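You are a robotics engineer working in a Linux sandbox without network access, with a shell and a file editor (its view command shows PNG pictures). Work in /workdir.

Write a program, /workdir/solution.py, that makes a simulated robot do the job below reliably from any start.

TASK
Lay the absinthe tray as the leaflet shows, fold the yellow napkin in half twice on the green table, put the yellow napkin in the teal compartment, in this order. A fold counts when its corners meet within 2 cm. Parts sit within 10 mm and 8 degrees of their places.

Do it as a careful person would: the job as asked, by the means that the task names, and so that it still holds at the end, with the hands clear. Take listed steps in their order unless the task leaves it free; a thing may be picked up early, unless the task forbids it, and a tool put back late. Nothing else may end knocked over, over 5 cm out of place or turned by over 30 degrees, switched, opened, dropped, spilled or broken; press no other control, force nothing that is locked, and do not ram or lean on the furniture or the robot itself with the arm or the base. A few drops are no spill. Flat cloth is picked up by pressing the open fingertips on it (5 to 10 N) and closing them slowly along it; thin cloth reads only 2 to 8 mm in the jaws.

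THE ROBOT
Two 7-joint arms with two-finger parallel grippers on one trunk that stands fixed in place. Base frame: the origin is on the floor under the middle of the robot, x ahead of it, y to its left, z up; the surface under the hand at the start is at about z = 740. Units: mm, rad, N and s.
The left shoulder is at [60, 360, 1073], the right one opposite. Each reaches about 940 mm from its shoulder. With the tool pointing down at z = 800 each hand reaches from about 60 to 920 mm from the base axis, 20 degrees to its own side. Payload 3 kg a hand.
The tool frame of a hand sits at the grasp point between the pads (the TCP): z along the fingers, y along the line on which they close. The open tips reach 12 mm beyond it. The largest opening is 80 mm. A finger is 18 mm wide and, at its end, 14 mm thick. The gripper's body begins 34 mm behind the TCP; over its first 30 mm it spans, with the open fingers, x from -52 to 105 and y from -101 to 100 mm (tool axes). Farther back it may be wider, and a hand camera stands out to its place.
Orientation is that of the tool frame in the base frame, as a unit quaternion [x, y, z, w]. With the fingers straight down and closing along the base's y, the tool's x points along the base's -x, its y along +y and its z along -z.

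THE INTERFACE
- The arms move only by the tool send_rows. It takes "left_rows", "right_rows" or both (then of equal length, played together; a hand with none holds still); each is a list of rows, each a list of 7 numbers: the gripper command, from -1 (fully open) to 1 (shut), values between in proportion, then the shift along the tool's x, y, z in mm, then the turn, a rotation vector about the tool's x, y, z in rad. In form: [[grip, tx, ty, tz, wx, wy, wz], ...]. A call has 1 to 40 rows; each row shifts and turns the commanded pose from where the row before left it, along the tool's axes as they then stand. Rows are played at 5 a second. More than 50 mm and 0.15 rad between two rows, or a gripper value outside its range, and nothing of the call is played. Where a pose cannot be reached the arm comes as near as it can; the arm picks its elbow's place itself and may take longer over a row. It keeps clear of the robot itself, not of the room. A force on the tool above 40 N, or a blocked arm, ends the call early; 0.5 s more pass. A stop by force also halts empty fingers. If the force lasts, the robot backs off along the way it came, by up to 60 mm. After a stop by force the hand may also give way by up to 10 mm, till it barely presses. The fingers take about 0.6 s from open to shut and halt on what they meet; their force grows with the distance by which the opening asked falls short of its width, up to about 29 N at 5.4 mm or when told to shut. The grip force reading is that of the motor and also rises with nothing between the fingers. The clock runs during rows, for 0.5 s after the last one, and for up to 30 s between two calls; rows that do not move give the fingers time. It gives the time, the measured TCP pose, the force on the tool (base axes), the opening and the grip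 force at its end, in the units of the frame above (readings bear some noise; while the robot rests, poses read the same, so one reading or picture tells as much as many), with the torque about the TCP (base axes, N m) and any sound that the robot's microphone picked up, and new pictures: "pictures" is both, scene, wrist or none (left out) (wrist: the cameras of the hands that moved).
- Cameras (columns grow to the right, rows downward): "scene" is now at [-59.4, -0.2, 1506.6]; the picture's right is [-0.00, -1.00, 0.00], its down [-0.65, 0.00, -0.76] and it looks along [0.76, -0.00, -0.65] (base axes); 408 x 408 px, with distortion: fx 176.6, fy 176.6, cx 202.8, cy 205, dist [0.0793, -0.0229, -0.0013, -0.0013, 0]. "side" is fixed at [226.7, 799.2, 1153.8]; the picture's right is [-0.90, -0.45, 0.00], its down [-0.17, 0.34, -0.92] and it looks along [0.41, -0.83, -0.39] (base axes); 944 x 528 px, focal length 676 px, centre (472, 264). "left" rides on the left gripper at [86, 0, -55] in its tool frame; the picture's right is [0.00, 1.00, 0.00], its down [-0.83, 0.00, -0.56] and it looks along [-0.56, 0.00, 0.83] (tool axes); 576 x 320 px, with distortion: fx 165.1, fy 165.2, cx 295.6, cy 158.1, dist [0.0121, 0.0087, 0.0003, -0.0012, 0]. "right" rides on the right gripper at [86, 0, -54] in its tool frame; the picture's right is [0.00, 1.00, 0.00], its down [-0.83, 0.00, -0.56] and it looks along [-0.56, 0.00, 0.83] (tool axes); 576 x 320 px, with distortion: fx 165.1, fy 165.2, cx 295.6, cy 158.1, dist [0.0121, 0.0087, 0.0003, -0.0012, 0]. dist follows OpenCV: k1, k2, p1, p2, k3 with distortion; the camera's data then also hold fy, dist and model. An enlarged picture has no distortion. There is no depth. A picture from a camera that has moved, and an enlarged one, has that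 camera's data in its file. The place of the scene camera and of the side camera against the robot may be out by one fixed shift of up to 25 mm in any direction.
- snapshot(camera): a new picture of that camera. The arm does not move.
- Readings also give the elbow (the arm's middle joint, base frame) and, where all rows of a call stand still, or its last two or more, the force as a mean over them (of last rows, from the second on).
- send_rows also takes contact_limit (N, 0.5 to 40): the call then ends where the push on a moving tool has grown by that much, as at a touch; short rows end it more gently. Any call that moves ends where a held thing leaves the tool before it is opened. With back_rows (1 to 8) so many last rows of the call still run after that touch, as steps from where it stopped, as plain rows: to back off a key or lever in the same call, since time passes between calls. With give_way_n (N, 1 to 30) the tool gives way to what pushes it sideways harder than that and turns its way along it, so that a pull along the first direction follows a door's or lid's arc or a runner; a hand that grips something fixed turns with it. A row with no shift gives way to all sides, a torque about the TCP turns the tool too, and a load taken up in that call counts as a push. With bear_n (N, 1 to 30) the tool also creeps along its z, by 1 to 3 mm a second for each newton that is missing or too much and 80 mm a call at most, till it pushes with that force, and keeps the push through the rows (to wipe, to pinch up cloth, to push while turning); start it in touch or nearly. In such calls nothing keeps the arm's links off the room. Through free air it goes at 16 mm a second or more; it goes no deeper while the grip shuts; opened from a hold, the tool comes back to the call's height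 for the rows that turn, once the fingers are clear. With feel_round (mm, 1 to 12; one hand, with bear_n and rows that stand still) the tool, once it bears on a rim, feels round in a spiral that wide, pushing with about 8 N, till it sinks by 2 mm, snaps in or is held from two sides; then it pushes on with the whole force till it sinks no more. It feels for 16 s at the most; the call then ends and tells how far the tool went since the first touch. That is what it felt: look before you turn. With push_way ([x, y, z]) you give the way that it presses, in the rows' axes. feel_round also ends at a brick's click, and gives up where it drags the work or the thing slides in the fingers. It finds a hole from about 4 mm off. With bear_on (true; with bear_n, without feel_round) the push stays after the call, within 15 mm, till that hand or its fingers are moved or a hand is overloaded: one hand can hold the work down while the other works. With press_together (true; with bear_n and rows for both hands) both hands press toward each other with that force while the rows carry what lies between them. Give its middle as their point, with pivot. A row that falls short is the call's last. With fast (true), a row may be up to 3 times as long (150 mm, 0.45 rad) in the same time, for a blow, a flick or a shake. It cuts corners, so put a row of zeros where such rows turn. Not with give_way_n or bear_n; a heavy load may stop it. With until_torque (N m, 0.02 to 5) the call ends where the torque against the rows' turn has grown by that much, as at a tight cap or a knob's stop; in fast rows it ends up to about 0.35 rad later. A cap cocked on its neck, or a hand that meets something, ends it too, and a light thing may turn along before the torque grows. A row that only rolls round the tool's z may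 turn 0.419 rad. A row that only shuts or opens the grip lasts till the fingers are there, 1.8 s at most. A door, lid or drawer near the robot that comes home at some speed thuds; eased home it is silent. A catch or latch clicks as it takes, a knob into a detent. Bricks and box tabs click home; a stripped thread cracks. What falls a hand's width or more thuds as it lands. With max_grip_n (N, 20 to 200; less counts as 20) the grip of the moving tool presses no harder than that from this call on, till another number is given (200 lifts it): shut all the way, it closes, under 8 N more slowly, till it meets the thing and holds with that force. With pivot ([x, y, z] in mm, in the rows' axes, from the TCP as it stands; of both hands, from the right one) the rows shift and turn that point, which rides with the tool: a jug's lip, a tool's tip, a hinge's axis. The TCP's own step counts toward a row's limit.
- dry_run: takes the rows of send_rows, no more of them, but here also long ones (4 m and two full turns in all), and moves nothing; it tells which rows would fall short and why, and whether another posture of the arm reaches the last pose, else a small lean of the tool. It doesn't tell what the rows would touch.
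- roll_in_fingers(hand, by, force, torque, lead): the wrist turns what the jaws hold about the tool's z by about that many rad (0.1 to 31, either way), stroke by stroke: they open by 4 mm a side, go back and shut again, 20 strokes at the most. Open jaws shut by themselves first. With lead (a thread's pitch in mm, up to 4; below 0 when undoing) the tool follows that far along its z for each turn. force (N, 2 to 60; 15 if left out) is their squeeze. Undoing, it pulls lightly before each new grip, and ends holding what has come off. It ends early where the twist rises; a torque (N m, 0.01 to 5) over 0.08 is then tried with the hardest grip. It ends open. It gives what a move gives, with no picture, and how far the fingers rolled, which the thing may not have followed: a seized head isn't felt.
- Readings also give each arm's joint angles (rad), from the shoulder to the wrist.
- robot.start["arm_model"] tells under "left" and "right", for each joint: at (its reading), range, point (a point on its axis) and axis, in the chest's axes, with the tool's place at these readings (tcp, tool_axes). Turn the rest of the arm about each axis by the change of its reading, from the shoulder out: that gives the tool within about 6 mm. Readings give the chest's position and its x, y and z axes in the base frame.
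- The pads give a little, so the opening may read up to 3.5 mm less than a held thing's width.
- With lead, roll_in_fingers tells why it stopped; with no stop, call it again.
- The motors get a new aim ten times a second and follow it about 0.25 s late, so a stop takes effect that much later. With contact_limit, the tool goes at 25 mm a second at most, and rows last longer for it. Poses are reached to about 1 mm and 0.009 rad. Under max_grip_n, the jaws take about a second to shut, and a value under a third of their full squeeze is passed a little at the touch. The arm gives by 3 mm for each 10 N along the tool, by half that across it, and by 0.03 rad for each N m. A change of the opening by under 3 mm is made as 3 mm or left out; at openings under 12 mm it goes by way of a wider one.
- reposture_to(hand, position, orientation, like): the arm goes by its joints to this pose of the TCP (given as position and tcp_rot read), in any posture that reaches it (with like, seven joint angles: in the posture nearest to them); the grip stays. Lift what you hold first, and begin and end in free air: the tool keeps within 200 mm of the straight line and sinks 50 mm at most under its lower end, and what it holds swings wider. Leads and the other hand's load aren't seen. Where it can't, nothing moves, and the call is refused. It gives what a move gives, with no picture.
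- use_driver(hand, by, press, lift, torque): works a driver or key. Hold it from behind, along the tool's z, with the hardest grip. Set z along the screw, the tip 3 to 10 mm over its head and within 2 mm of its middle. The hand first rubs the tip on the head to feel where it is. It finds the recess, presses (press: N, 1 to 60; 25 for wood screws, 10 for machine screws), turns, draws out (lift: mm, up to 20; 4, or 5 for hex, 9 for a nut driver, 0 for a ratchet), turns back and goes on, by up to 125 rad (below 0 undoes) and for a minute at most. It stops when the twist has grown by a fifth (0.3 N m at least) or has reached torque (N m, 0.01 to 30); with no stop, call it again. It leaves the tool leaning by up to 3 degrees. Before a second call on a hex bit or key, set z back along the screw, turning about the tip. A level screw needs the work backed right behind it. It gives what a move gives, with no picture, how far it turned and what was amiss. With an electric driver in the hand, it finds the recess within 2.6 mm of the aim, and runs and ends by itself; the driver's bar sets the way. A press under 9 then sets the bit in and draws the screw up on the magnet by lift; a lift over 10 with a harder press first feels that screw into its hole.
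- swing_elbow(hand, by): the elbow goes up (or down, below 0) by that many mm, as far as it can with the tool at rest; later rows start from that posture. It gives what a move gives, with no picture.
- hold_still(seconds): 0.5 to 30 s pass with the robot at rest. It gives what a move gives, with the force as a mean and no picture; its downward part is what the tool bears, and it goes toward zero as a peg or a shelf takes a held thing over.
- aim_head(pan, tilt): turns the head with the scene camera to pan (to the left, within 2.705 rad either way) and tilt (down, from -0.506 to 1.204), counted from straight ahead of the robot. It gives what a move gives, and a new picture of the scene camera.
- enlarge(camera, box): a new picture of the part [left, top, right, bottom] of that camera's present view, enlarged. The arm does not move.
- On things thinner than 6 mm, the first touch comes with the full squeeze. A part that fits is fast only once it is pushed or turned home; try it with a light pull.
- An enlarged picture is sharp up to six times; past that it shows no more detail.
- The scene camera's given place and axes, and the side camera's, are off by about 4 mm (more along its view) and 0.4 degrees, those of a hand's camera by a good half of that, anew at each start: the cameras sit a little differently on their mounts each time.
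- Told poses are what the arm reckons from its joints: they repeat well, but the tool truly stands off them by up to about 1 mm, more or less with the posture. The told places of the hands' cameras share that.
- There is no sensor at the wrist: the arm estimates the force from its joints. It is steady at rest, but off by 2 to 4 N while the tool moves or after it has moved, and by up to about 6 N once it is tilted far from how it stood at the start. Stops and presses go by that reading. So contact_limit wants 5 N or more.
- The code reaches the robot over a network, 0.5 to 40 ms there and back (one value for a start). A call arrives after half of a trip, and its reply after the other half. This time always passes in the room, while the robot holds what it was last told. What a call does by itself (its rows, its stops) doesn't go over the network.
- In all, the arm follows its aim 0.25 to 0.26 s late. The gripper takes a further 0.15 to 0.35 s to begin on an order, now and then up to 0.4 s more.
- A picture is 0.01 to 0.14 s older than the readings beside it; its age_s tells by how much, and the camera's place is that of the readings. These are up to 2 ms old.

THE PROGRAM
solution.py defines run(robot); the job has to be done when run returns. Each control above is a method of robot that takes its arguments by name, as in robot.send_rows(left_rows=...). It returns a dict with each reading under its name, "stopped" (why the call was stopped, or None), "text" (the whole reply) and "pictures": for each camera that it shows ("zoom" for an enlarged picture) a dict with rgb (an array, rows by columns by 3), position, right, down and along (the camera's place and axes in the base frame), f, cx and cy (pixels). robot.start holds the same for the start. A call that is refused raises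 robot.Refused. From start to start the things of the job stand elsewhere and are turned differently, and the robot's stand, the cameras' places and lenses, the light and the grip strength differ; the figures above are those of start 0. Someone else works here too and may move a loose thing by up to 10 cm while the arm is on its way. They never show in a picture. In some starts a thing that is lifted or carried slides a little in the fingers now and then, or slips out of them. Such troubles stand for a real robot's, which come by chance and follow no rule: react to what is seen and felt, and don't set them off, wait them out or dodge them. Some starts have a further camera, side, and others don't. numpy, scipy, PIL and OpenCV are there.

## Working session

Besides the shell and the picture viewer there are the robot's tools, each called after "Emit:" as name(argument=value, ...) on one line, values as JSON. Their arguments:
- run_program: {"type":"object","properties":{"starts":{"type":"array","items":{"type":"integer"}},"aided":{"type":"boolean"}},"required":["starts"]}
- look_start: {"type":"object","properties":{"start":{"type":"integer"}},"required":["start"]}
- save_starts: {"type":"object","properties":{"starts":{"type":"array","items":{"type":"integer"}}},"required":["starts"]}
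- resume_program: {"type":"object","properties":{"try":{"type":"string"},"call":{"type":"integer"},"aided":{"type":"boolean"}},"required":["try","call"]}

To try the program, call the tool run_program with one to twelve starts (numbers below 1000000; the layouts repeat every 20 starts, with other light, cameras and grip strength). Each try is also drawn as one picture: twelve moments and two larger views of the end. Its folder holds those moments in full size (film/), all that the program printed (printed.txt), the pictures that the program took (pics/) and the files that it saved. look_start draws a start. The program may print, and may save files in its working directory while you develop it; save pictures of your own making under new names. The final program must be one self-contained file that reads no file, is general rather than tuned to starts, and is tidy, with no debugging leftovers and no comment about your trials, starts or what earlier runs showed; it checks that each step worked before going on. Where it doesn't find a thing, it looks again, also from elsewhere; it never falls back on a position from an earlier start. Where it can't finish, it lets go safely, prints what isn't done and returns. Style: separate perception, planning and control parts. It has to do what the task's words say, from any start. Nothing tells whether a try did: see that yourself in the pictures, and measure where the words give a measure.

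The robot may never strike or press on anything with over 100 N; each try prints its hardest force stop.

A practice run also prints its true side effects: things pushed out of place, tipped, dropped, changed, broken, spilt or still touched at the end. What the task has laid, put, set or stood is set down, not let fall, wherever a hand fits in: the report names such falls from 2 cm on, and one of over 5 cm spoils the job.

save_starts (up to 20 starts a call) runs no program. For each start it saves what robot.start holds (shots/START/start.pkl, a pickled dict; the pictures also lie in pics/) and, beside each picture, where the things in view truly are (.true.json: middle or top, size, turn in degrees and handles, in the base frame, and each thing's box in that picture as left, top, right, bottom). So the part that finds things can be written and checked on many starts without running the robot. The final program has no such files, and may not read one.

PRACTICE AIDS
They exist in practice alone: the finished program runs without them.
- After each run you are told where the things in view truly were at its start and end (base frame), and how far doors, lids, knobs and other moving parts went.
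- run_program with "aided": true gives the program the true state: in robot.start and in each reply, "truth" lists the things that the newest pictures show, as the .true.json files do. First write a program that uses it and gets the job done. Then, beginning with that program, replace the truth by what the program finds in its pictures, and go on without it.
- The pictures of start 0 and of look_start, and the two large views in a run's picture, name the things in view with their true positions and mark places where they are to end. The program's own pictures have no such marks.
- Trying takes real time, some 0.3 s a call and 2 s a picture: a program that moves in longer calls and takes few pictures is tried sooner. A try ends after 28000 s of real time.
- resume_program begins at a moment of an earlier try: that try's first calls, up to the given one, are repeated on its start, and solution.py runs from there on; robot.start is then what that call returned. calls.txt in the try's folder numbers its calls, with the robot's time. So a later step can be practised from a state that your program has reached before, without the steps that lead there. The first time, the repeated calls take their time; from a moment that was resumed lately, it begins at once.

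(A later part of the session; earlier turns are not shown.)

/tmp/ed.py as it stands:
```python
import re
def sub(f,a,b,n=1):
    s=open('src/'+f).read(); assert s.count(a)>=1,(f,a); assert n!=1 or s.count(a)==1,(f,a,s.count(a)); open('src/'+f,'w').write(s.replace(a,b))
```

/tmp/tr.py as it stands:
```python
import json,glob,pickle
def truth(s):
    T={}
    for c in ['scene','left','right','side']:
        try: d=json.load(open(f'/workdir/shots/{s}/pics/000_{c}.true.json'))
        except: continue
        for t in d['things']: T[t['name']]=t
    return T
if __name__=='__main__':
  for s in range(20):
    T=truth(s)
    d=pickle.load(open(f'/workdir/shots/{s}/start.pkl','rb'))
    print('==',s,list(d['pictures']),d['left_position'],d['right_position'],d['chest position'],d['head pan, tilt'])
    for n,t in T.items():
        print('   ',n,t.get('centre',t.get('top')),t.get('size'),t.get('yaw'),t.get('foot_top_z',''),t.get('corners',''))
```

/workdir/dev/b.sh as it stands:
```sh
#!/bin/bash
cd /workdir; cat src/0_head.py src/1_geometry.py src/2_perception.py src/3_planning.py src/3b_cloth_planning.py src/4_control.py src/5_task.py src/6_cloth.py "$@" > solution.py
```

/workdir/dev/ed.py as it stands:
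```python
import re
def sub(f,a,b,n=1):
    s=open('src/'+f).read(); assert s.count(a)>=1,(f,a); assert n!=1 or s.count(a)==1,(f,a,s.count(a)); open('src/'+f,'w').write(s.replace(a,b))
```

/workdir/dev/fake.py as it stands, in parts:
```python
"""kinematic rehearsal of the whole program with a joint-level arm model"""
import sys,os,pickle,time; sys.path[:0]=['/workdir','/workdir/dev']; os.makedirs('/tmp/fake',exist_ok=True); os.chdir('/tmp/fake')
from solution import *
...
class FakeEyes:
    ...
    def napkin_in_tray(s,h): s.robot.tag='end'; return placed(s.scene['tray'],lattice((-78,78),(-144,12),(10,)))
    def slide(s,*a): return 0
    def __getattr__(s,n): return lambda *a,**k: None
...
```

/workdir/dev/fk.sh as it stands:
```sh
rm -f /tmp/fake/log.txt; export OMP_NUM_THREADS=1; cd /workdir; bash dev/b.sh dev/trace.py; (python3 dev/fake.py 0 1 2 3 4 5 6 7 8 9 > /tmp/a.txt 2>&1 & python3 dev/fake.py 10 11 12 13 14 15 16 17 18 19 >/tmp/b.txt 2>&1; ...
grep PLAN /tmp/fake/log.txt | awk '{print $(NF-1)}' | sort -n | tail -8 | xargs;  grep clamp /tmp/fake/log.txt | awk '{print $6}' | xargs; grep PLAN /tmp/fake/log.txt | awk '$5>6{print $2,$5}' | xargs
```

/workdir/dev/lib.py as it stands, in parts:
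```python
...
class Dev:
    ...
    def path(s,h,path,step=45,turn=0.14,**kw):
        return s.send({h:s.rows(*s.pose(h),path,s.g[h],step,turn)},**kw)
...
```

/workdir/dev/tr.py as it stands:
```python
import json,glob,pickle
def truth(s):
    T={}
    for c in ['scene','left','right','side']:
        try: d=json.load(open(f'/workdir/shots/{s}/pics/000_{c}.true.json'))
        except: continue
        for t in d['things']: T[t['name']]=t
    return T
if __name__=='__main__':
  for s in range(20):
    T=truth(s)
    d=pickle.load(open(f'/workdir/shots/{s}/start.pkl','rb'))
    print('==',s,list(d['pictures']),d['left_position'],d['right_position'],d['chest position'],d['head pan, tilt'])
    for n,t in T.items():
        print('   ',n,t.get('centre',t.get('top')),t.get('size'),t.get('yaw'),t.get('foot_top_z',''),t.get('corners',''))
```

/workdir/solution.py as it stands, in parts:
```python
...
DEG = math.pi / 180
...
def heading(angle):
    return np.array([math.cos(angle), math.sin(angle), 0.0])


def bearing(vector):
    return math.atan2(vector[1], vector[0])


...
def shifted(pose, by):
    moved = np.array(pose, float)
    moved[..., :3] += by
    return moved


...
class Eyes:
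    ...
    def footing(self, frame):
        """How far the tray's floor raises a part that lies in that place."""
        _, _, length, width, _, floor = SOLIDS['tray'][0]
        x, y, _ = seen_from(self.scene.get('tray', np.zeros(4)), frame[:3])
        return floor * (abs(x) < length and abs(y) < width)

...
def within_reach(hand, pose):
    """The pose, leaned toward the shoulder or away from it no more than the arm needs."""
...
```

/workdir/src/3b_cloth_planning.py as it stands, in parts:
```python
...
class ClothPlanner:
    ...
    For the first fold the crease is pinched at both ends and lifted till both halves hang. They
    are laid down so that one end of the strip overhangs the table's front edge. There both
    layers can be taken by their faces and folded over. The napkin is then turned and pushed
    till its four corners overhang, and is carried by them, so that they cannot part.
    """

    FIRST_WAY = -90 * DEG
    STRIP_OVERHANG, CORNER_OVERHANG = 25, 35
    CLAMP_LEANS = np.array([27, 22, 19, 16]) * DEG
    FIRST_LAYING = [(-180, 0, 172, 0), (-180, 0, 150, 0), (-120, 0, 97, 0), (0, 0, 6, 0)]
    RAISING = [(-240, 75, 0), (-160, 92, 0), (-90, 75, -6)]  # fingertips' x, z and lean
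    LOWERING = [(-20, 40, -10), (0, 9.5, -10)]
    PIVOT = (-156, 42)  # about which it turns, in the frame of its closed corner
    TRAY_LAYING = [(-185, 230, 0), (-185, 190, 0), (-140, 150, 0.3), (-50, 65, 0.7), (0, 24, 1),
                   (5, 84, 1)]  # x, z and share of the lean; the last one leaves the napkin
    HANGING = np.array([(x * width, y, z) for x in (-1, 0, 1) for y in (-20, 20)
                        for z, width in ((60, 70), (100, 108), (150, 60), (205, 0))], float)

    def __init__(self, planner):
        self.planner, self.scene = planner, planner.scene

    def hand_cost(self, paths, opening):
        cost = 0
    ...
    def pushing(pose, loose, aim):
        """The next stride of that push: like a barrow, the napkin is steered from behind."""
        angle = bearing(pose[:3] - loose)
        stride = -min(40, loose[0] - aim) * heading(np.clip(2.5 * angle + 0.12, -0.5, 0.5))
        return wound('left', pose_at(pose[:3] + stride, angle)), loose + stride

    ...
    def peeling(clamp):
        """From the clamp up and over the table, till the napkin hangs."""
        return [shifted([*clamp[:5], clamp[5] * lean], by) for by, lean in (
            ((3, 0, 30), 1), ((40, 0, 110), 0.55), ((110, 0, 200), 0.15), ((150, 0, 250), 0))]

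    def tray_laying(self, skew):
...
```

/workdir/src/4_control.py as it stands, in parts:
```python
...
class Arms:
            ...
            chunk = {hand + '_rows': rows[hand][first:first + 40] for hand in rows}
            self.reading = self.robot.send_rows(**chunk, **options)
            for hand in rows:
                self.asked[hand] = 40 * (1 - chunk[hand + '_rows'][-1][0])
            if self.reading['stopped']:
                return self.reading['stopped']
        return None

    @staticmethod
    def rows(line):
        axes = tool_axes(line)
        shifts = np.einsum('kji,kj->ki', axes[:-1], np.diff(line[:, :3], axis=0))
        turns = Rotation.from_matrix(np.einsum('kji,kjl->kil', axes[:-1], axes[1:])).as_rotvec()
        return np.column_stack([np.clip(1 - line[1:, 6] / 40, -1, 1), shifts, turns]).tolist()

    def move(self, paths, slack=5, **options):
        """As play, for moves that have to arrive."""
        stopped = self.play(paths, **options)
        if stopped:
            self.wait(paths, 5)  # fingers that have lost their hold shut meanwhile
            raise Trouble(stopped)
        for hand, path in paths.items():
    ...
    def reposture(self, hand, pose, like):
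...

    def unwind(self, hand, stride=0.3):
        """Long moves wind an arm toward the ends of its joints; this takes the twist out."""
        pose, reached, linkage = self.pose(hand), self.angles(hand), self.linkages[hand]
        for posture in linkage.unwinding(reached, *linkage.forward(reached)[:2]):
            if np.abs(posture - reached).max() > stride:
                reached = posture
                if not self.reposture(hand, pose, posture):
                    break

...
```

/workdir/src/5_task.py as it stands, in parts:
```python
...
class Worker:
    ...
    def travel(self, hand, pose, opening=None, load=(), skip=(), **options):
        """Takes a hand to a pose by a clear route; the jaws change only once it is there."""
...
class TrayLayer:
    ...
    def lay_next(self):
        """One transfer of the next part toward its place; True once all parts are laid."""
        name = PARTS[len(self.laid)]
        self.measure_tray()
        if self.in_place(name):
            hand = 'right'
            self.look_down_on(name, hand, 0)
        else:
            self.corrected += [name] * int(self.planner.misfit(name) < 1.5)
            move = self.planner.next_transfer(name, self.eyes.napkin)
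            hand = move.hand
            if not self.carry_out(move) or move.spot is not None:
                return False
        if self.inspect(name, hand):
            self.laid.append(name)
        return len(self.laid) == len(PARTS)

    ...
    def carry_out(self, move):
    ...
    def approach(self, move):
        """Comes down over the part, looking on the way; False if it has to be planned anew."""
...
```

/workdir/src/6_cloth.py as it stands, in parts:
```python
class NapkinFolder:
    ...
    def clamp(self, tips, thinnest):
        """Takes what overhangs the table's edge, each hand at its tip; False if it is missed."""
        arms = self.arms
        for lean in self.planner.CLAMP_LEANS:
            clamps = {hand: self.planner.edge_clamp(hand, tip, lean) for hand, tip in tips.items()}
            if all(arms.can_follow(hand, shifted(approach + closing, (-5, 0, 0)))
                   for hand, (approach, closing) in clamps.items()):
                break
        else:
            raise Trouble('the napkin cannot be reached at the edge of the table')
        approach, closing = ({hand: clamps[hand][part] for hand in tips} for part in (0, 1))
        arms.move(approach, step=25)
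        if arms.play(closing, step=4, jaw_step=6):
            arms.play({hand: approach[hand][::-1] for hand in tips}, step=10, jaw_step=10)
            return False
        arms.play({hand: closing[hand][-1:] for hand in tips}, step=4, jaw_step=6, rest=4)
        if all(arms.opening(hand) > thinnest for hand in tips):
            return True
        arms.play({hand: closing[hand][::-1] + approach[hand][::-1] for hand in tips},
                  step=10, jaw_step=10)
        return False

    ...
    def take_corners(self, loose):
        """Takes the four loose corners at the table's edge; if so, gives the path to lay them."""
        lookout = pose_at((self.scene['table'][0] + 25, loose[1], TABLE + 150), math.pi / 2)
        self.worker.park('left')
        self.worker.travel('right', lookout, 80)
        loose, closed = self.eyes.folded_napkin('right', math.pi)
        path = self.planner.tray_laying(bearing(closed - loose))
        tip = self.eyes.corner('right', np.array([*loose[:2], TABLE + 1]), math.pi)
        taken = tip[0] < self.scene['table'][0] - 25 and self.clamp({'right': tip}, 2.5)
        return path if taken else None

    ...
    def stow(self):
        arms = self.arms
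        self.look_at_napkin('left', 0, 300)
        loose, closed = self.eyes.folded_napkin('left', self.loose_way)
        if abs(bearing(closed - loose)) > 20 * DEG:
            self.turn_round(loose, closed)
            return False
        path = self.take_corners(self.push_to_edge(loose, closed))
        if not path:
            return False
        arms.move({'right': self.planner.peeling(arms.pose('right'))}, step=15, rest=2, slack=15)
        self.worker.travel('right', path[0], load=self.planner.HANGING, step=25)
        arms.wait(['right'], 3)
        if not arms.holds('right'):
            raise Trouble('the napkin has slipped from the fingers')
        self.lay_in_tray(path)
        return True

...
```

```bash
cd /workdir; cat > /tmp/e2.py <<'E'
import sys; sys.path.insert(0,'dev')
from ed import sub
sub('4_control.py','''    def unwind(self, hand, stride=0.3):''','''    def bend(self, hand, path, posture):
        """Follows a path by the joints toward a posture. By rows, an arm that passes near a
        singular posture may leave it twisted either way."""
        for done, pose in enumerate(path):
            angles = self.angles(hand)
            if not self.reposture(hand, pose, angles + (posture - angles) / (len(path) - done)):
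                break

    def unwind(self, hand, stride=0.3):''')
sub('3b_cloth_planning.py',"""    CLAMP_LEANS = np.array([27, 22, 19, 16]) * DEG
""","""    CLAMP_LEANS = np.array([27, 22, 19, 16]) * DEG
    CLAMP_POSTURE = np.array([0.55, 0.6, 0.42, 2.3, -1.6, 0.5, 0.8])  # with the elbow well out
    CLAMP_Y = 130  # where the right hand takes the corners with most ease
""")
sub('6_cloth.py',"""        arms.move(approach, step=25)
""","""        for hand, (above, ready, _) in approach.items():
            arms.bend(hand, np.linspace(above, ready, 5), self.planner.CLAMP_POSTURE)
        arms.move({hand: approach[hand][1:] for hand in tips}, step=25)
""")
sub('3b_cloth_planning.py','''    @staticmethod
    def pushing(pose, loose, aim):
        """The next stride of that push: like a barrow, the napkin is steered from behind."""
        angle = bearing(pose[:3] - loose)
        stride = -min(40, loose[0] - aim) * heading(np.clip(2.5 * angle + 0.12, -0.5, 0.5))
''','''    def pushing(self, pose, loose, aim):
        """The next stride toward the edge: like a barrow, the napkin is steered from behind."""
        angle, veer = bearing(pose[:3] - loose), np.clip((self.CLAMP_Y - loose[1]) / 700, -0.04, 0.1)
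        stride = -min(40, loose[0] - aim) * heading(np.clip(2.5 * angle + veer, -0.5, 0.5))
''')
sub('3b_cloth_planning.py','''        return [shifted([*clamp[:5], clamp[5] * lean], by) for by, lean in (
            ((3, 0, 30), 1), ((40, 0, 110), 0.55), ((110, 0, 200), 0.15), ((150, 0, 250), 0))]
''','''        stages = [((3, 0, 30), 1), ((40, 0, 110), 0.55), ((110, -10, 200), 0.15), ((150, -30, 250), 0)]
        return [within_reach('right', shifted([*clamp[:5], clamp[5] * lean], by))
                for by, lean in stages]
''')
sub('6_cloth.py',"self.worker.travel('right', lookout, 80)","self.worker.travel('right', within_reach('right', lookout), 80)")
sub('6_cloth.py',"step=15, rest=2, slack=15)","step=15, rest=2, slack=40)")
sub('5_task.py',"""            hand = move.hand
            if not self.carry_out(move) or move.spot is not None:
                return False
""","""            hand, from_tray = move.hand, self.eyes.footing(self.scene[name]) > 0
            if from_tray:
                self.measured_tray = None  # fingers that shut on its floor may shift it
            if not self.carry_out(move) or move.spot is not None or from_tray:
                return False
""")
E
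python3 /tmp/e2.py; python3 - <<'E'
import sys; sys.path.insert(0,'/workdir/dev')
import os; os.chdir('/workdir')
from ed import sub
sub('3b_cloth_planning.py',"""        angle, veer = bearing(pose[:3] - loose), np.clip((self.CLAMP_Y - loose[1]) / 700, -0.04, 0.1)
""","""        angle = bearing(pose[:3] - loose)
        veer = np.clip((self.CLAMP_Y - loose[1]) / 700, -0.04, 0.1)
""")
sub('3b_cloth_planning.py',"""        stages = [((3, 0, 30), 1), ((40, 0, 110), 0.55), ((110, -10, 200), 0.15), ((150, -30, 250), 0)]
        return [within_reach('right', shifted([*clamp[:5], clamp[5] * lean], by))
                for by, lean in stages]
""","""        return [within_reach('right', shifted([*clamp[:5], clamp[5] * share], shift))
                for *shift, share in self.PEELING]
""")
sub('3b_cloth_planning.py',"""    @staticmethod
    def peeling(clamp):""","""    def peeling(self, clamp):""")
sub('3b_cloth_planning.py',"""    TRAY_LAYING =""","""    PEELING = [(3, 0, 30, 1), (40, 0, 110, 0.55), (110, -10, 200, 0.15), (150, -30, 250, 0)]
    TRAY_LAYING =""")
sub('3b_cloth_planning.py',"""  # x, z and share of the lean; the last one leaves the napkin""","""  # x, z and share of the lean; the last one leaves the napkin""")
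E
bash dev/b.sh; awk 'length>100{print FILENAME": "FNR": "$0}' solution.py; bash dev/fk.sh | cut -c1-200
```

```text
Not done: laying the tray, the first fold, the second fold, smoothing the folded napkin, putting it in the teal compartment, smoothing it there, the last check of the tray ('>' not supported between i
0 calls 8 rows 95 rep 2 dev 3  j1/3/5 max [0.71 0.54 0.25] 1s
Not done: laying the tray, the first fold, the second fold, smoothing the folded napkin, putting it in the teal compartment, smoothing it there, the last check of the tray ('>' not supported between i
1 calls 8 rows 89 rep 2 dev 3  j1/3/5 max [0.77 0.56 0.26] 1s
Not done: laying the tray, the first fold, the second fold, smoothing the folded napkin, putting it in the teal compartment, smoothing it there, the last check of the tray ('>' not supported between i
2 calls 8 rows 91 rep 2 dev 2  j1/3/5 max [0.65 0.5  0.23] 1s
Not done: laying the tray, the first fold, the second fold, smoothing the folded napkin, putting it in the teal compartment, smoothing it there, the last check of the tray ('>' not supported between i
3 calls 8 rows 91 rep 2 dev 2  j1/3/5 max [0.7  0.45 0.2 ] 1s
Not done: laying the tray, the first fold, the second fold, smoothing the folded napkin, putting it in the teal compartment, smoothing it there, the last check of the tray ('>' not supported between i
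4 calls 8 rows 95 rep 2 dev 2  j1/3/5 max [0.72 0.46 0.21] 1s
Not done: laying the tray, the first fold, the second fold, smoothing the folded napkin, putting it in the teal compartment, smoothing it there, the last check of the tray ('>' not supported between i
5 calls 8 rows 101 rep 2 dev 3  j1/3/5 max [0.72 0.58 0.25] 1s
Not done: laying the tray, the first fold, the second fold, smoothing the folded napkin, putting it in the teal compartment, smoothing it there, the last check of the tray ('>' not supported between i
6 calls 8 rows 105 rep 4 dev 4  j1/3/5 max [0.84 0.76 0.33] 1s
Not done: laying the tray, the first fold, the second fold, smoothing the folded napkin, putting it in the teal compartment, smoothing it there, the last check of the tray ('>' not supported between i
7 calls 8 rows 99 rep 2 dev 3  j1/3/5 max [0.66 0.51 0.23] 1s
Not done: laying the tray, the first fold, the second fold, smoothing the folded napkin, putting it in the teal compartment, smoothing it there, the last check of the tray ('>' not supported between i
8 calls 8 rows 95 rep 2 dev 3  j1/3/5 max [0.79 0.55 0.25] 1s
Not done: laying the tray, the first fold, the second fold, smoothing the folded napkin, putting it in the teal compartment, smoothing it there, the last check of the tray ('>' not supported between i
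9 calls 8 rows 93 rep 2 dev 3  j1/3/5 max [0.66 0.56 0.26] 0s
Not done: laying the tray, the first fold, the second fold, smoothing the folded napkin, putting it in the teal compartment, smoothing it there, the last check of the tray ('>' not supported between i
10 calls 8 rows 97 rep 2 dev 3  j1/3/5 max [0.79 0.63 0.3 ] 1s
Not done: laying the tray, the first fold, the second fold, smoothing the folded napkin, putting it in the teal compartment, smoothing it there, the last check of the tray ('>' not supported between i
11 calls 8 rows 123 rep 3 dev 6  j1/3/5 max [0.73 0.59 0.65] 2s
Not done: laying the tray, the first fold, the second fold, smoothing the folded napkin, putting it in the teal compartment, smoothing it there, the last check of the tray ('>' not supported between i
12 calls 8 rows 91 rep 3 dev 3  j1/3/5 max [0.79 0.63 0.3 ] 1s
Not done: laying the tray, the first fold, the second fold, smoothing the folded napkin, putting it in the teal compartment, smoothing it there, the last check of the tray ('>' not supported between i
13 calls 8 rows 91 rep 2 dev 3  j1/3/5 max [0.71 0.56 0.26] 1s
Not done: laying the tray, the first fold, the second fold, smoothing the folded napkin, putting it in the teal compartment, smoothing it there, the last check of the tray ('>' not supported between i
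14 calls 8 rows 101 rep 2 dev 3  j1/3/5 max [0.79 0.63 0.3 ] 1s
Not done: laying the tray, the first fold, the second fold, smoothing the folded napkin, putting it in the teal compartment, smoothing it there, the last check of the tray ('>' not supported between i
15 calls 8 rows 99 rep 2 dev 3  j1/3/5 max [0.79 0.54 0.25] 1s
Not done: laying the tray, the first fold, the second fold, smoothing the folded napkin, putting it in the teal compartment, smoothing it there, the last check of the tray ('>' not supported between i
16 calls 8 rows 91 rep 2 dev 3  j1/3/5 max [0.67 0.58 0.27] 1s
Not done: laying the tray, the first fold, the second fold, smoothing the folded napkin, putting it in the teal compartment, smoothing it there, the last check of the tray ('>' not supported between i
17 calls 8 rows 97 rep 3 dev 3  j1/3/5 max [0.81 0.61 0.29] 0s
Not done: laying the tray, the first fold, the second fold, smoothing the folded napkin, putting it in the teal compartment, smoothing it there, the last check of the tray ('>' not supported between i
18 calls 8 rows 93 rep 2 dev 2  j1/3/5 max [0.82 0.49 0.22] 1s
Not done: laying the tray, the first fold, the second fold, smoothing the folded napkin, putting it in the teal compartment, smoothing it there, the last check of the tray ('>' not supported between i
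19 calls 8 rows 99 rep 2 dev 2  j1/3/5 max [0.76 0.47 0.21] 1s
0.5 0.6 0.6 0.7 0.7 0.9 1.0 1.4

carafe 9.7
```

```bash
cd /workdir; sed -i 's/    def slide(s,\*a): return 0/    def slide(s,*a): return 0\n    footing=Eyes.footing/' dev/fake.py; bash dev/fk.sh | cut -c1-200
```

```text
0 calls 169 rows 2028 rep 50 dev 20 fold2:0.34(r4) stow:0.32(r4) j1/3/5 max [1.2  0.9  2.05] 10s
1 calls 182 rows 2161 rep 54 dev 19 spoon:0.40(l4) fold1:0.38(r4) j1/3/5 max [0.93 0.9  1.98] 10s
2 calls 142 rows 1848 rep 45 dev 19 carafe:0.39(r4) saucer:0.37(r6) fold1:0.38(r4) stow:0.38(r4) j1/3/5 max [1.84 1.5  1.96] 7s
3 calls 157 rows 2002 rep 54 dev 20 carafe:0.34(r4) saucer:0.29(r6) fold2:0.34(r4) stow:0.33(r4) j1/3/5 max [2.02 1.44 2.05] 12s
4 calls 182 rows 2218 rep 51 dev 20 glass:0.39(l7) spoon:0.25(l7) cube:0.36(r2) fold1:0.38(r4) stow:0.37(r4) j1/3/5 max [1.2  0.84 2.03] 12s
5 calls 155 rows 1900 rep 48 dev 19 fold1:0.38(r4) stow:0.38(r4) j1/3/5 max [1.31 1.02 1.96] 6s
6 calls 157 rows 2011 rep 54 dev 20 carafe:0.37(r4) j1/3/5 max [1.37 1.33 2.08] 15s
7 calls 152 rows 1859 rep 47 dev 20 carafe:0.34(r4) fold1:0.33(r4) fold2:0.35(r4) stow:0.34(r4) j1/3/5 max [1.11 1.06 2.31] 8s
8 calls 182 rows 2230 rep 49 dev 20  j1/3/5 max [1.09 0.95 2.01] 12s
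9 calls 166 rows 2047 rep 45 dev 19 fold2:0.34(r4) stow:0.33(r4) j1/3/5 max [1.03 1.09 1.99] 15s
10 calls 155 rows 1914 rep 56 dev 19 fold1:0.34(r4) fold2:0.30(r4) stow:0.36(l4) j1/3/5 max [1.51 1.1  2.02] 9s
11 calls 182 rows 2288 rep 47 dev 20 cube:0.36(r2) j1/3/5 max [0.93 0.84 2.01] 11s
12 calls 141 rows 1822 rep 54 dev 19 carafe:0.33(r4) spoon:0.36(r2) fold1:0.37(r4) fold2:0.32(r4) stow:0.28(r7) end:0.36(r7) j1/3/5 max [1.2  1.06 1.96] 8s
13 calls 172 rows 2098 rep 53 dev 19 carafe:0.33(r4) saucer:0.24(r6) fold2:0.34(r4) stow:0.33(r4) j1/3/5 max [1.88 1.43 1.99] 12s
14 calls 155 rows 1956 rep 53 dev 19 carafe:0.35(r6) saucer:0.39(r7) fold1:0.38(r4) stow:0.38(r4) j1/3/5 max [1.56 1.17 1.96] 8s
15 calls 168 rows 2063 rep 40 dev 17 cube:0.36(r2) j1/3/5 max [1.07 0.82 1.82] 10s
16 calls 141 rows 1677 rep 44 dev 19 cube:0.39(l4) fold1:0.37(r4) fold2:0.32(r4) stow:0.26(r4) j1/3/5 max [1.34 0.93 1.96] 6s
17 calls 163 rows 1985 rep 53 dev 20 carafe:0.37(r4) fold1:0.39(r4) stow:0.39(r4) j1/3/5 max [1.46 1.25 2.28] 11s
18 calls 170 rows 2055 rep 58 dev 19 spoon:0.34(r4) fold1:0.38(r4) j1/3/5 max [1.16 0.92 1.98] 14s
19 calls 163 rows 1983 rep 45 dev 20 glass:0.36(l7) fold1:0.38(r4) stow:0.38(r4) j1/3/5 max [1.25 1.   1.96] 9s
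2.9 3.4 3.7 3.9 4.5 4.8 5.4 5.9
lean lean 27 27 lean lean 27 27 lean 27 lean 27 lean lean 27 27 lean 27 lean 27 lean lean 27 27 lean 27 lean 27 lean 27 lean 27 lean 27 lean 27 lean 27 lean 27
saucer 6.1 cube 17.7 spoon 9.4 spoon 6.1 carafe 9.7 cube 12.1 cube 10.0 cube 7.8 cube 7.9 saucer 6.1
```

```bash
cd /workdir && bash dev/b.sh dev/trace.py && wc -l solution.py && cat src/6_cloth.py
```

```text
2023 solution.py

class NapkinFolder:
    """Folds the napkin twice and takes it to the tray."""

    # For the second fold: how far from the strip's sides the hands hold it, how far they draw it
    # taut, and where the left one lets its corner go, counted from the far corner.
    INSET, STRETCH, LANDING = 9, 1.5, (8, 10.5)

    def __init__(self, worker):
        self.worker, self.arms, self.eyes = worker, worker.arms, worker.eyes
        self.scene, self.planner = worker.scene, ClothPlanner(worker.planner)
        self.loose_way = 45 * DEG  # in which the corners of the folded napkin point

    def look_at_napkin(self, hand, yaw, height):
        self.worker.look_from_above(hand, self.eyes.napkin.mean(axis=0), yaw, height)

    def holds(self, way):
        """The frame midway between the hands, and their poses in it."""
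        poses = {hand: self.arms.pose(hand) for hand in HANDS}
        frame = np.array([*(poses['left'] + poses['right'])[:3] / 2, way])
        return frame, {hand: seen_from(frame, pose) for hand, pose in poses.items()}

    def postures(self):
        return {hand: (self.arms.pose(hand), self.arms.angles(hand)) for hand in HANDS}

    def carry(self, frames, holds, **options):
        self.arms.move(pair_paths(frames, holds), slack=12, **options)

    def let_go(self, opening, rest=0):
        self.arms.jaws(HANDS, opening, jaw_step=15, rest=rest)
        self.arms.nudge({hand: UP * 60 for hand in HANDS})
        self.arms.nudge({hand: UP * 120 for hand in HANDS})

    def check_pinches(self):
        """Lets the cloth down again unless both hands have hold of it."""
        arms = self.arms
        if all(map(arms.holds, HANDS)):
            return True
        arms.play({hand: [at_height(arms.pose(hand), TABLE + 18)] for hand in HANDS}, step=10)
        self.let_go(30)
        return False

    def slide_flat(self, corners, slide):
        """Draws the flat napkin sideways under the open fingertips."""
        arms, hand = self.arms, 'left' if slide > 0 else 'right'
        frame, holds = self.planner.side_pinches(corners)
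        pose = wound(hand, placed(frame, holds[hand]))
        self.worker.park(OTHER[hand])
        self.worker.travel(hand, shifted(pose, UP * 50), 80)
        arms.move({hand: [shifted(pose, UP * 6)]}, step=25, rest=2)
        arms.press(hand, 5, TABLE + 13.5)
        arms.nudge({hand: slide * heading(frame[3] + math.pi / 2)}, step=8, bear_n=5)
        arms.nudge({hand: UP * 80}, step=20)
        self.eyes.napkin = corners + [0, slide, 0]

    def fold_first(self):
        arms = self.arms
        edge = np.array([self.scene['table'][0], self.eyes.napkin[:, 1].mean(), TABLE])
        self.worker.look_from_above('left', edge + (30, 0, 0), 0, 240)
        self.eyes.measure_edge('left', edge)
        self.look_at_napkin('left', 0, 380)
        self.eyes.lying('left', 'open')
        corners = self.eyes.napkin
        slide = self.planner.room_making(corners)
        if slide:
            self.slide_flat(corners, slide)
            return False
        frame, holds = self.planner.side_pinches(corners)
        for hand, path in pair_paths([shifted(frame, UP * 190)], holds).items():
            self.worker.travel(hand, path[0], 60)
        frame, holds = self.planner.side_pinches(self.eyes.napkin_sides())
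        laying = self.planner.first_laying(holds, self.postures())
        self.carry([shifted(frame, UP * 50), shifted(frame, UP * 4)], holds, step=30)
        arms.wait(HANDS, 6, bear_n=7)
        arms.jaws(HANDS, 0, jaw_step=4, rest=0, bear_n=7)
        arms.wait(HANDS, 3)
        frame, holds = self.holds(frame[3])
        arms.nudge({hand: UP * 30 for hand in HANDS}, step=15)
        if not self.check_pinches():
            return False
        hanging = shifted(frame, UP * 172)
        self.carry([hanging], holds, step=15)
        self.carry([(hanging + laying[0]) / 2, laying[0]], holds, step=20, turn=0.08, rest=3)
        self.carry(laying[1:], holds, step=48)
        self.let_go(30)
        self.eyes.napkin = placed(laying[-1], lattice((-130, 20), (-150, 150), (-18,)))
        return True

    def clamp(self, tips, thinnest):
        """Takes what overhangs the table's edge, each hand at its tip; False if it is missed."""
        arms = self.arms
        for lean in self.planner.CLAMP_LEANS:
            clamps = {hand: self.planner.edge_clamp(hand, tip, lean) for hand, tip in tips.items()}
            if all(arms.can_follow(hand, shifted(approach + closing, (-5, 0, 0)))
                   for hand, (approach, closing) in clamps.items()):
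                break
        else:
            raise Trouble('the napkin cannot be reached at the edge of the table')
        approach, closing = ({hand: clamps[hand][part] for hand in tips} for part in (0, 1))
        for hand, (above, ready, _) in approach.items():
            arms.bend(hand, np.linspace(above, ready, 5), self.planner.CLAMP_POSTURE)
        arms.move({hand: approach[hand][1:] for hand in tips}, step=25)
        if arms.play(closing, step=4, jaw_step=6):
            arms.play({hand: approach[hand][::-1] for hand in tips}, step=10, jaw_step=10)
            return False
        arms.play({hand: closing[hand][-1:] for hand in tips}, step=4, jaw_step=6, rest=4)
        if all(arms.opening(hand) > thinnest for hand in tips):
            return True
        arms.play({hand: closing[hand][::-1] + approach[hand][::-1] for hand in tips},
                  step=10, jaw_step=10)
        return False

    def fold_second(self):
        arms, eyes, planner = self.arms, self.eyes, self.planner
        self.look_at_napkin('left', 0, 330)
        eyes.lying('left', 'folded once')
        tips = {}
        for (hand, side), corner in zip(SIDE.items(), eyes.napkin):
            lookout = pose_at(corner + (60, 16 * side, 170), -side * math.pi / 2)
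            self.worker.travel(hand, lookout, 80)
            tips[hand] = eyes.corner(hand, corner, side * 135 * DEG) - (0, side * self.INSET, 0)
        flap = self.scene['table'][0] - tips['left'][0] + 7
        if not self.clamp(tips, 1.0):
            return False
        spacing = distance(*tips.values()) + 2 * self.STRETCH
        end = np.array([*eyes.napkin[3, :2], TABLE, lengthwise(eyes.napkin)])
        inset = -seen_from(end, tips['left'])[1] - self.STRETCH
        arms.nudge({hand: UP * 15 for hand in HANDS})
        arms.move(planner.folding(end, inset, spacing, planner.RAISING[:1]), step=14, slack=10)
        end = planner.drawing(end)[1]
        arms.move(planner.folding(end, inset, spacing, planner.RAISING), step=14, rest=1, slack=10)
        beyond, inset = self.LANDING
        end = placed(eyes.strip_end(end), (beyond - flap, 0, 0, 0))
        arms.move(planner.folding(end, inset, spacing, planner.LOWERING), step=10, rest=1, slack=10)
        self.let_go(72, rest=2)
        eyes.napkin = placed(end, lattice((flap, flap - 150), (0, -150), (3,)))
        return True

    def pat(self, hand, loose):
        """Presses the loose corners lightly, since the top one may stand up."""
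        pose = self.planner.patting(hand, loose, self.loose_way)
        if pose is not None:
            self.worker.travel(hand, shifted(pose, UP * 45), 4)
            self.arms.move({hand: [pose]}, step=12)
            self.arms.wait([hand], 7, bear_n=5)
            self.arms.nudge({hand: UP * 60}, step=12)

    def smooth_on_table(self):
        self.look_at_napkin('left', 0, 300)
        loose, _ = self.eyes.folded_napkin('left', self.loose_way)
        self.pat('left', at_height(loose, TABLE))
        return True

    def come_astride(self, loose, closed):
        """Sets the left hand's fingers down behind the closed corner."""
        pose = self.planner.astride(loose, closed, -8)
        self.worker.travel('left', shifted(pose, UP * 50), 44)
        self.arms.move({'left': [shifted(pose, UP * 8)]}, step=25)
        self.arms.move({'left': [pose]}, step=4)

    def leave_corner(self):
        """Lifts the left hand off the napkin, which lies as far round as that has got."""
        frame = self.arms.pose('left')[:4]
        self.eyes.napkin, self.loose_way = placed(frame, [(-85, 0, -11)]), frame[3] + math.pi
        away = placed(frame, (15, 0, 3, 0, 0, 0))
        self.arms.move({'left': [away, shifted(away, UP * 100)]}, step=20)

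    def turn_round(self, loose, closed):
        path = self.planner.turning(loose, closed)
        self.come_astride(loose, closed)
        self.arms.move({'left': path[:1]}, step=4)
        self.arms.play({'left': path[1:]}, step=10)
        self.leave_corner()

    def push_to_edge(self, loose, closed):
        """Slides the folded napkin, by its closed corner, till the loose corners overhang."""
        aim = self.scene['table'][0] - self.planner.CORNER_OVERHANG
        if loose[0] < aim + 6:
            return loose
        self.come_astride(loose, closed)
        offset = loose - self.eyes.nearest_tip(loose)
        pose = self.planner.astride(loose, closed, 27)
        for _ in range(12):
            pose, loose = self.planner.pushing(pose, loose, aim)
            self.arms.move({'left': [pose]}, step=8)
            seen = self.eyes.nearest_tip(loose) + offset
            if distance(seen, loose) < 45:
                loose = seen
            if loose[0] < aim + 3:
                break
        self.leave_corner()
        return loose

    def take_corners(self, loose):
        """Takes the four loose corners at the table's edge; if so, gives the path to lay them."""
        lookout = pose_at((self.scene['table'][0] + 25, loose[1], TABLE + 150), math.pi / 2)
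        self.worker.park('left')
        self.worker.travel('right', within_reach('right', lookout), 80)
        loose, closed = self.eyes.folded_napkin('right', math.pi)
        path = self.planner.tray_laying(bearing(closed - loose))
        tip = self.eyes.corner('right', np.array([*loose[:2], TABLE + 1]), math.pi)
        taken = tip[0] < self.scene['table'][0] - 25 and self.clamp({'right': tip}, 2.5)
        return path if taken else None

    def lay_in_tray(self, path):
        arms = self.arms
        arms.move({'right': path[1:-1]}, step=15, slack=10)
        arms.play({'right': [np.append(path[-2], 60)]}, rest=4)
        arms.play({'right': path[-1:]}, step=10)
        self.loose_way = bearing(path[-1] - path[0])

    def stow(self):
        arms = self.arms
        self.look_at_napkin('left', 0, 300)
        loose, closed = self.eyes.folded_napkin('left', self.loose_way)
        if abs(bearing(closed - loose)) > 20 * DEG:
            self.turn_round(loose, closed)
            return False
        path = self.take_corners(self.push_to_edge(loose, closed))
        if not path:
            return False
        arms.move({'right': self.planner.peeling(arms.pose('right'))}, step=15, rest=2, slack=40)
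        self.worker.travel('right', path[0], load=self.planner.HANGING, step=25)
        arms.wait(['right'], 3)
        if not arms.holds('right'):
            raise Trouble('the napkin has slipped from the fingers')
        self.lay_in_tray(path)
        return True

    def look_in_tray(self):
        self.worker.look_from_above('right', placed(self.scene['tray'], COMPARTMENT), 0, 320)
        return self.eyes.napkin_in_tray('right')

    def smooth_in_tray(self):
        loose = farthest(self.look_in_tray(), self.loose_way)
        self.pat('right', at_height(loose, TABLE + COMPARTMENT[2]))
        self.look_in_tray()
        return True


def run(robot):
    worker = Worker(robot)
    layer, folder = TrayLayer(worker), NapkinFolder(worker)
    steps = [('laying the tray', layer.lay_next, 40),
             ('the first fold', folder.fold_first, 6),
             ('the second fold', folder.fold_second, 4),
             ('smoothing the folded napkin', folder.smooth_on_table, 3),
             ('putting it in the teal compartment', folder.stow, 6),
             ('smoothing it there', folder.smooth_in_tray, 3),
             ('the last check of the tray', layer.check_stack, 2)]
    try:
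        worker.survey()
        while steps:
            worker.persist(*steps[0][1:])
            steps.pop(0)
    except Exception as reason:  # whatever it is, the hands have to let go safely
        print(f"Not done: {', '.join(step[0] for step in steps)} ({reason})")
    worker.withdraw()
```

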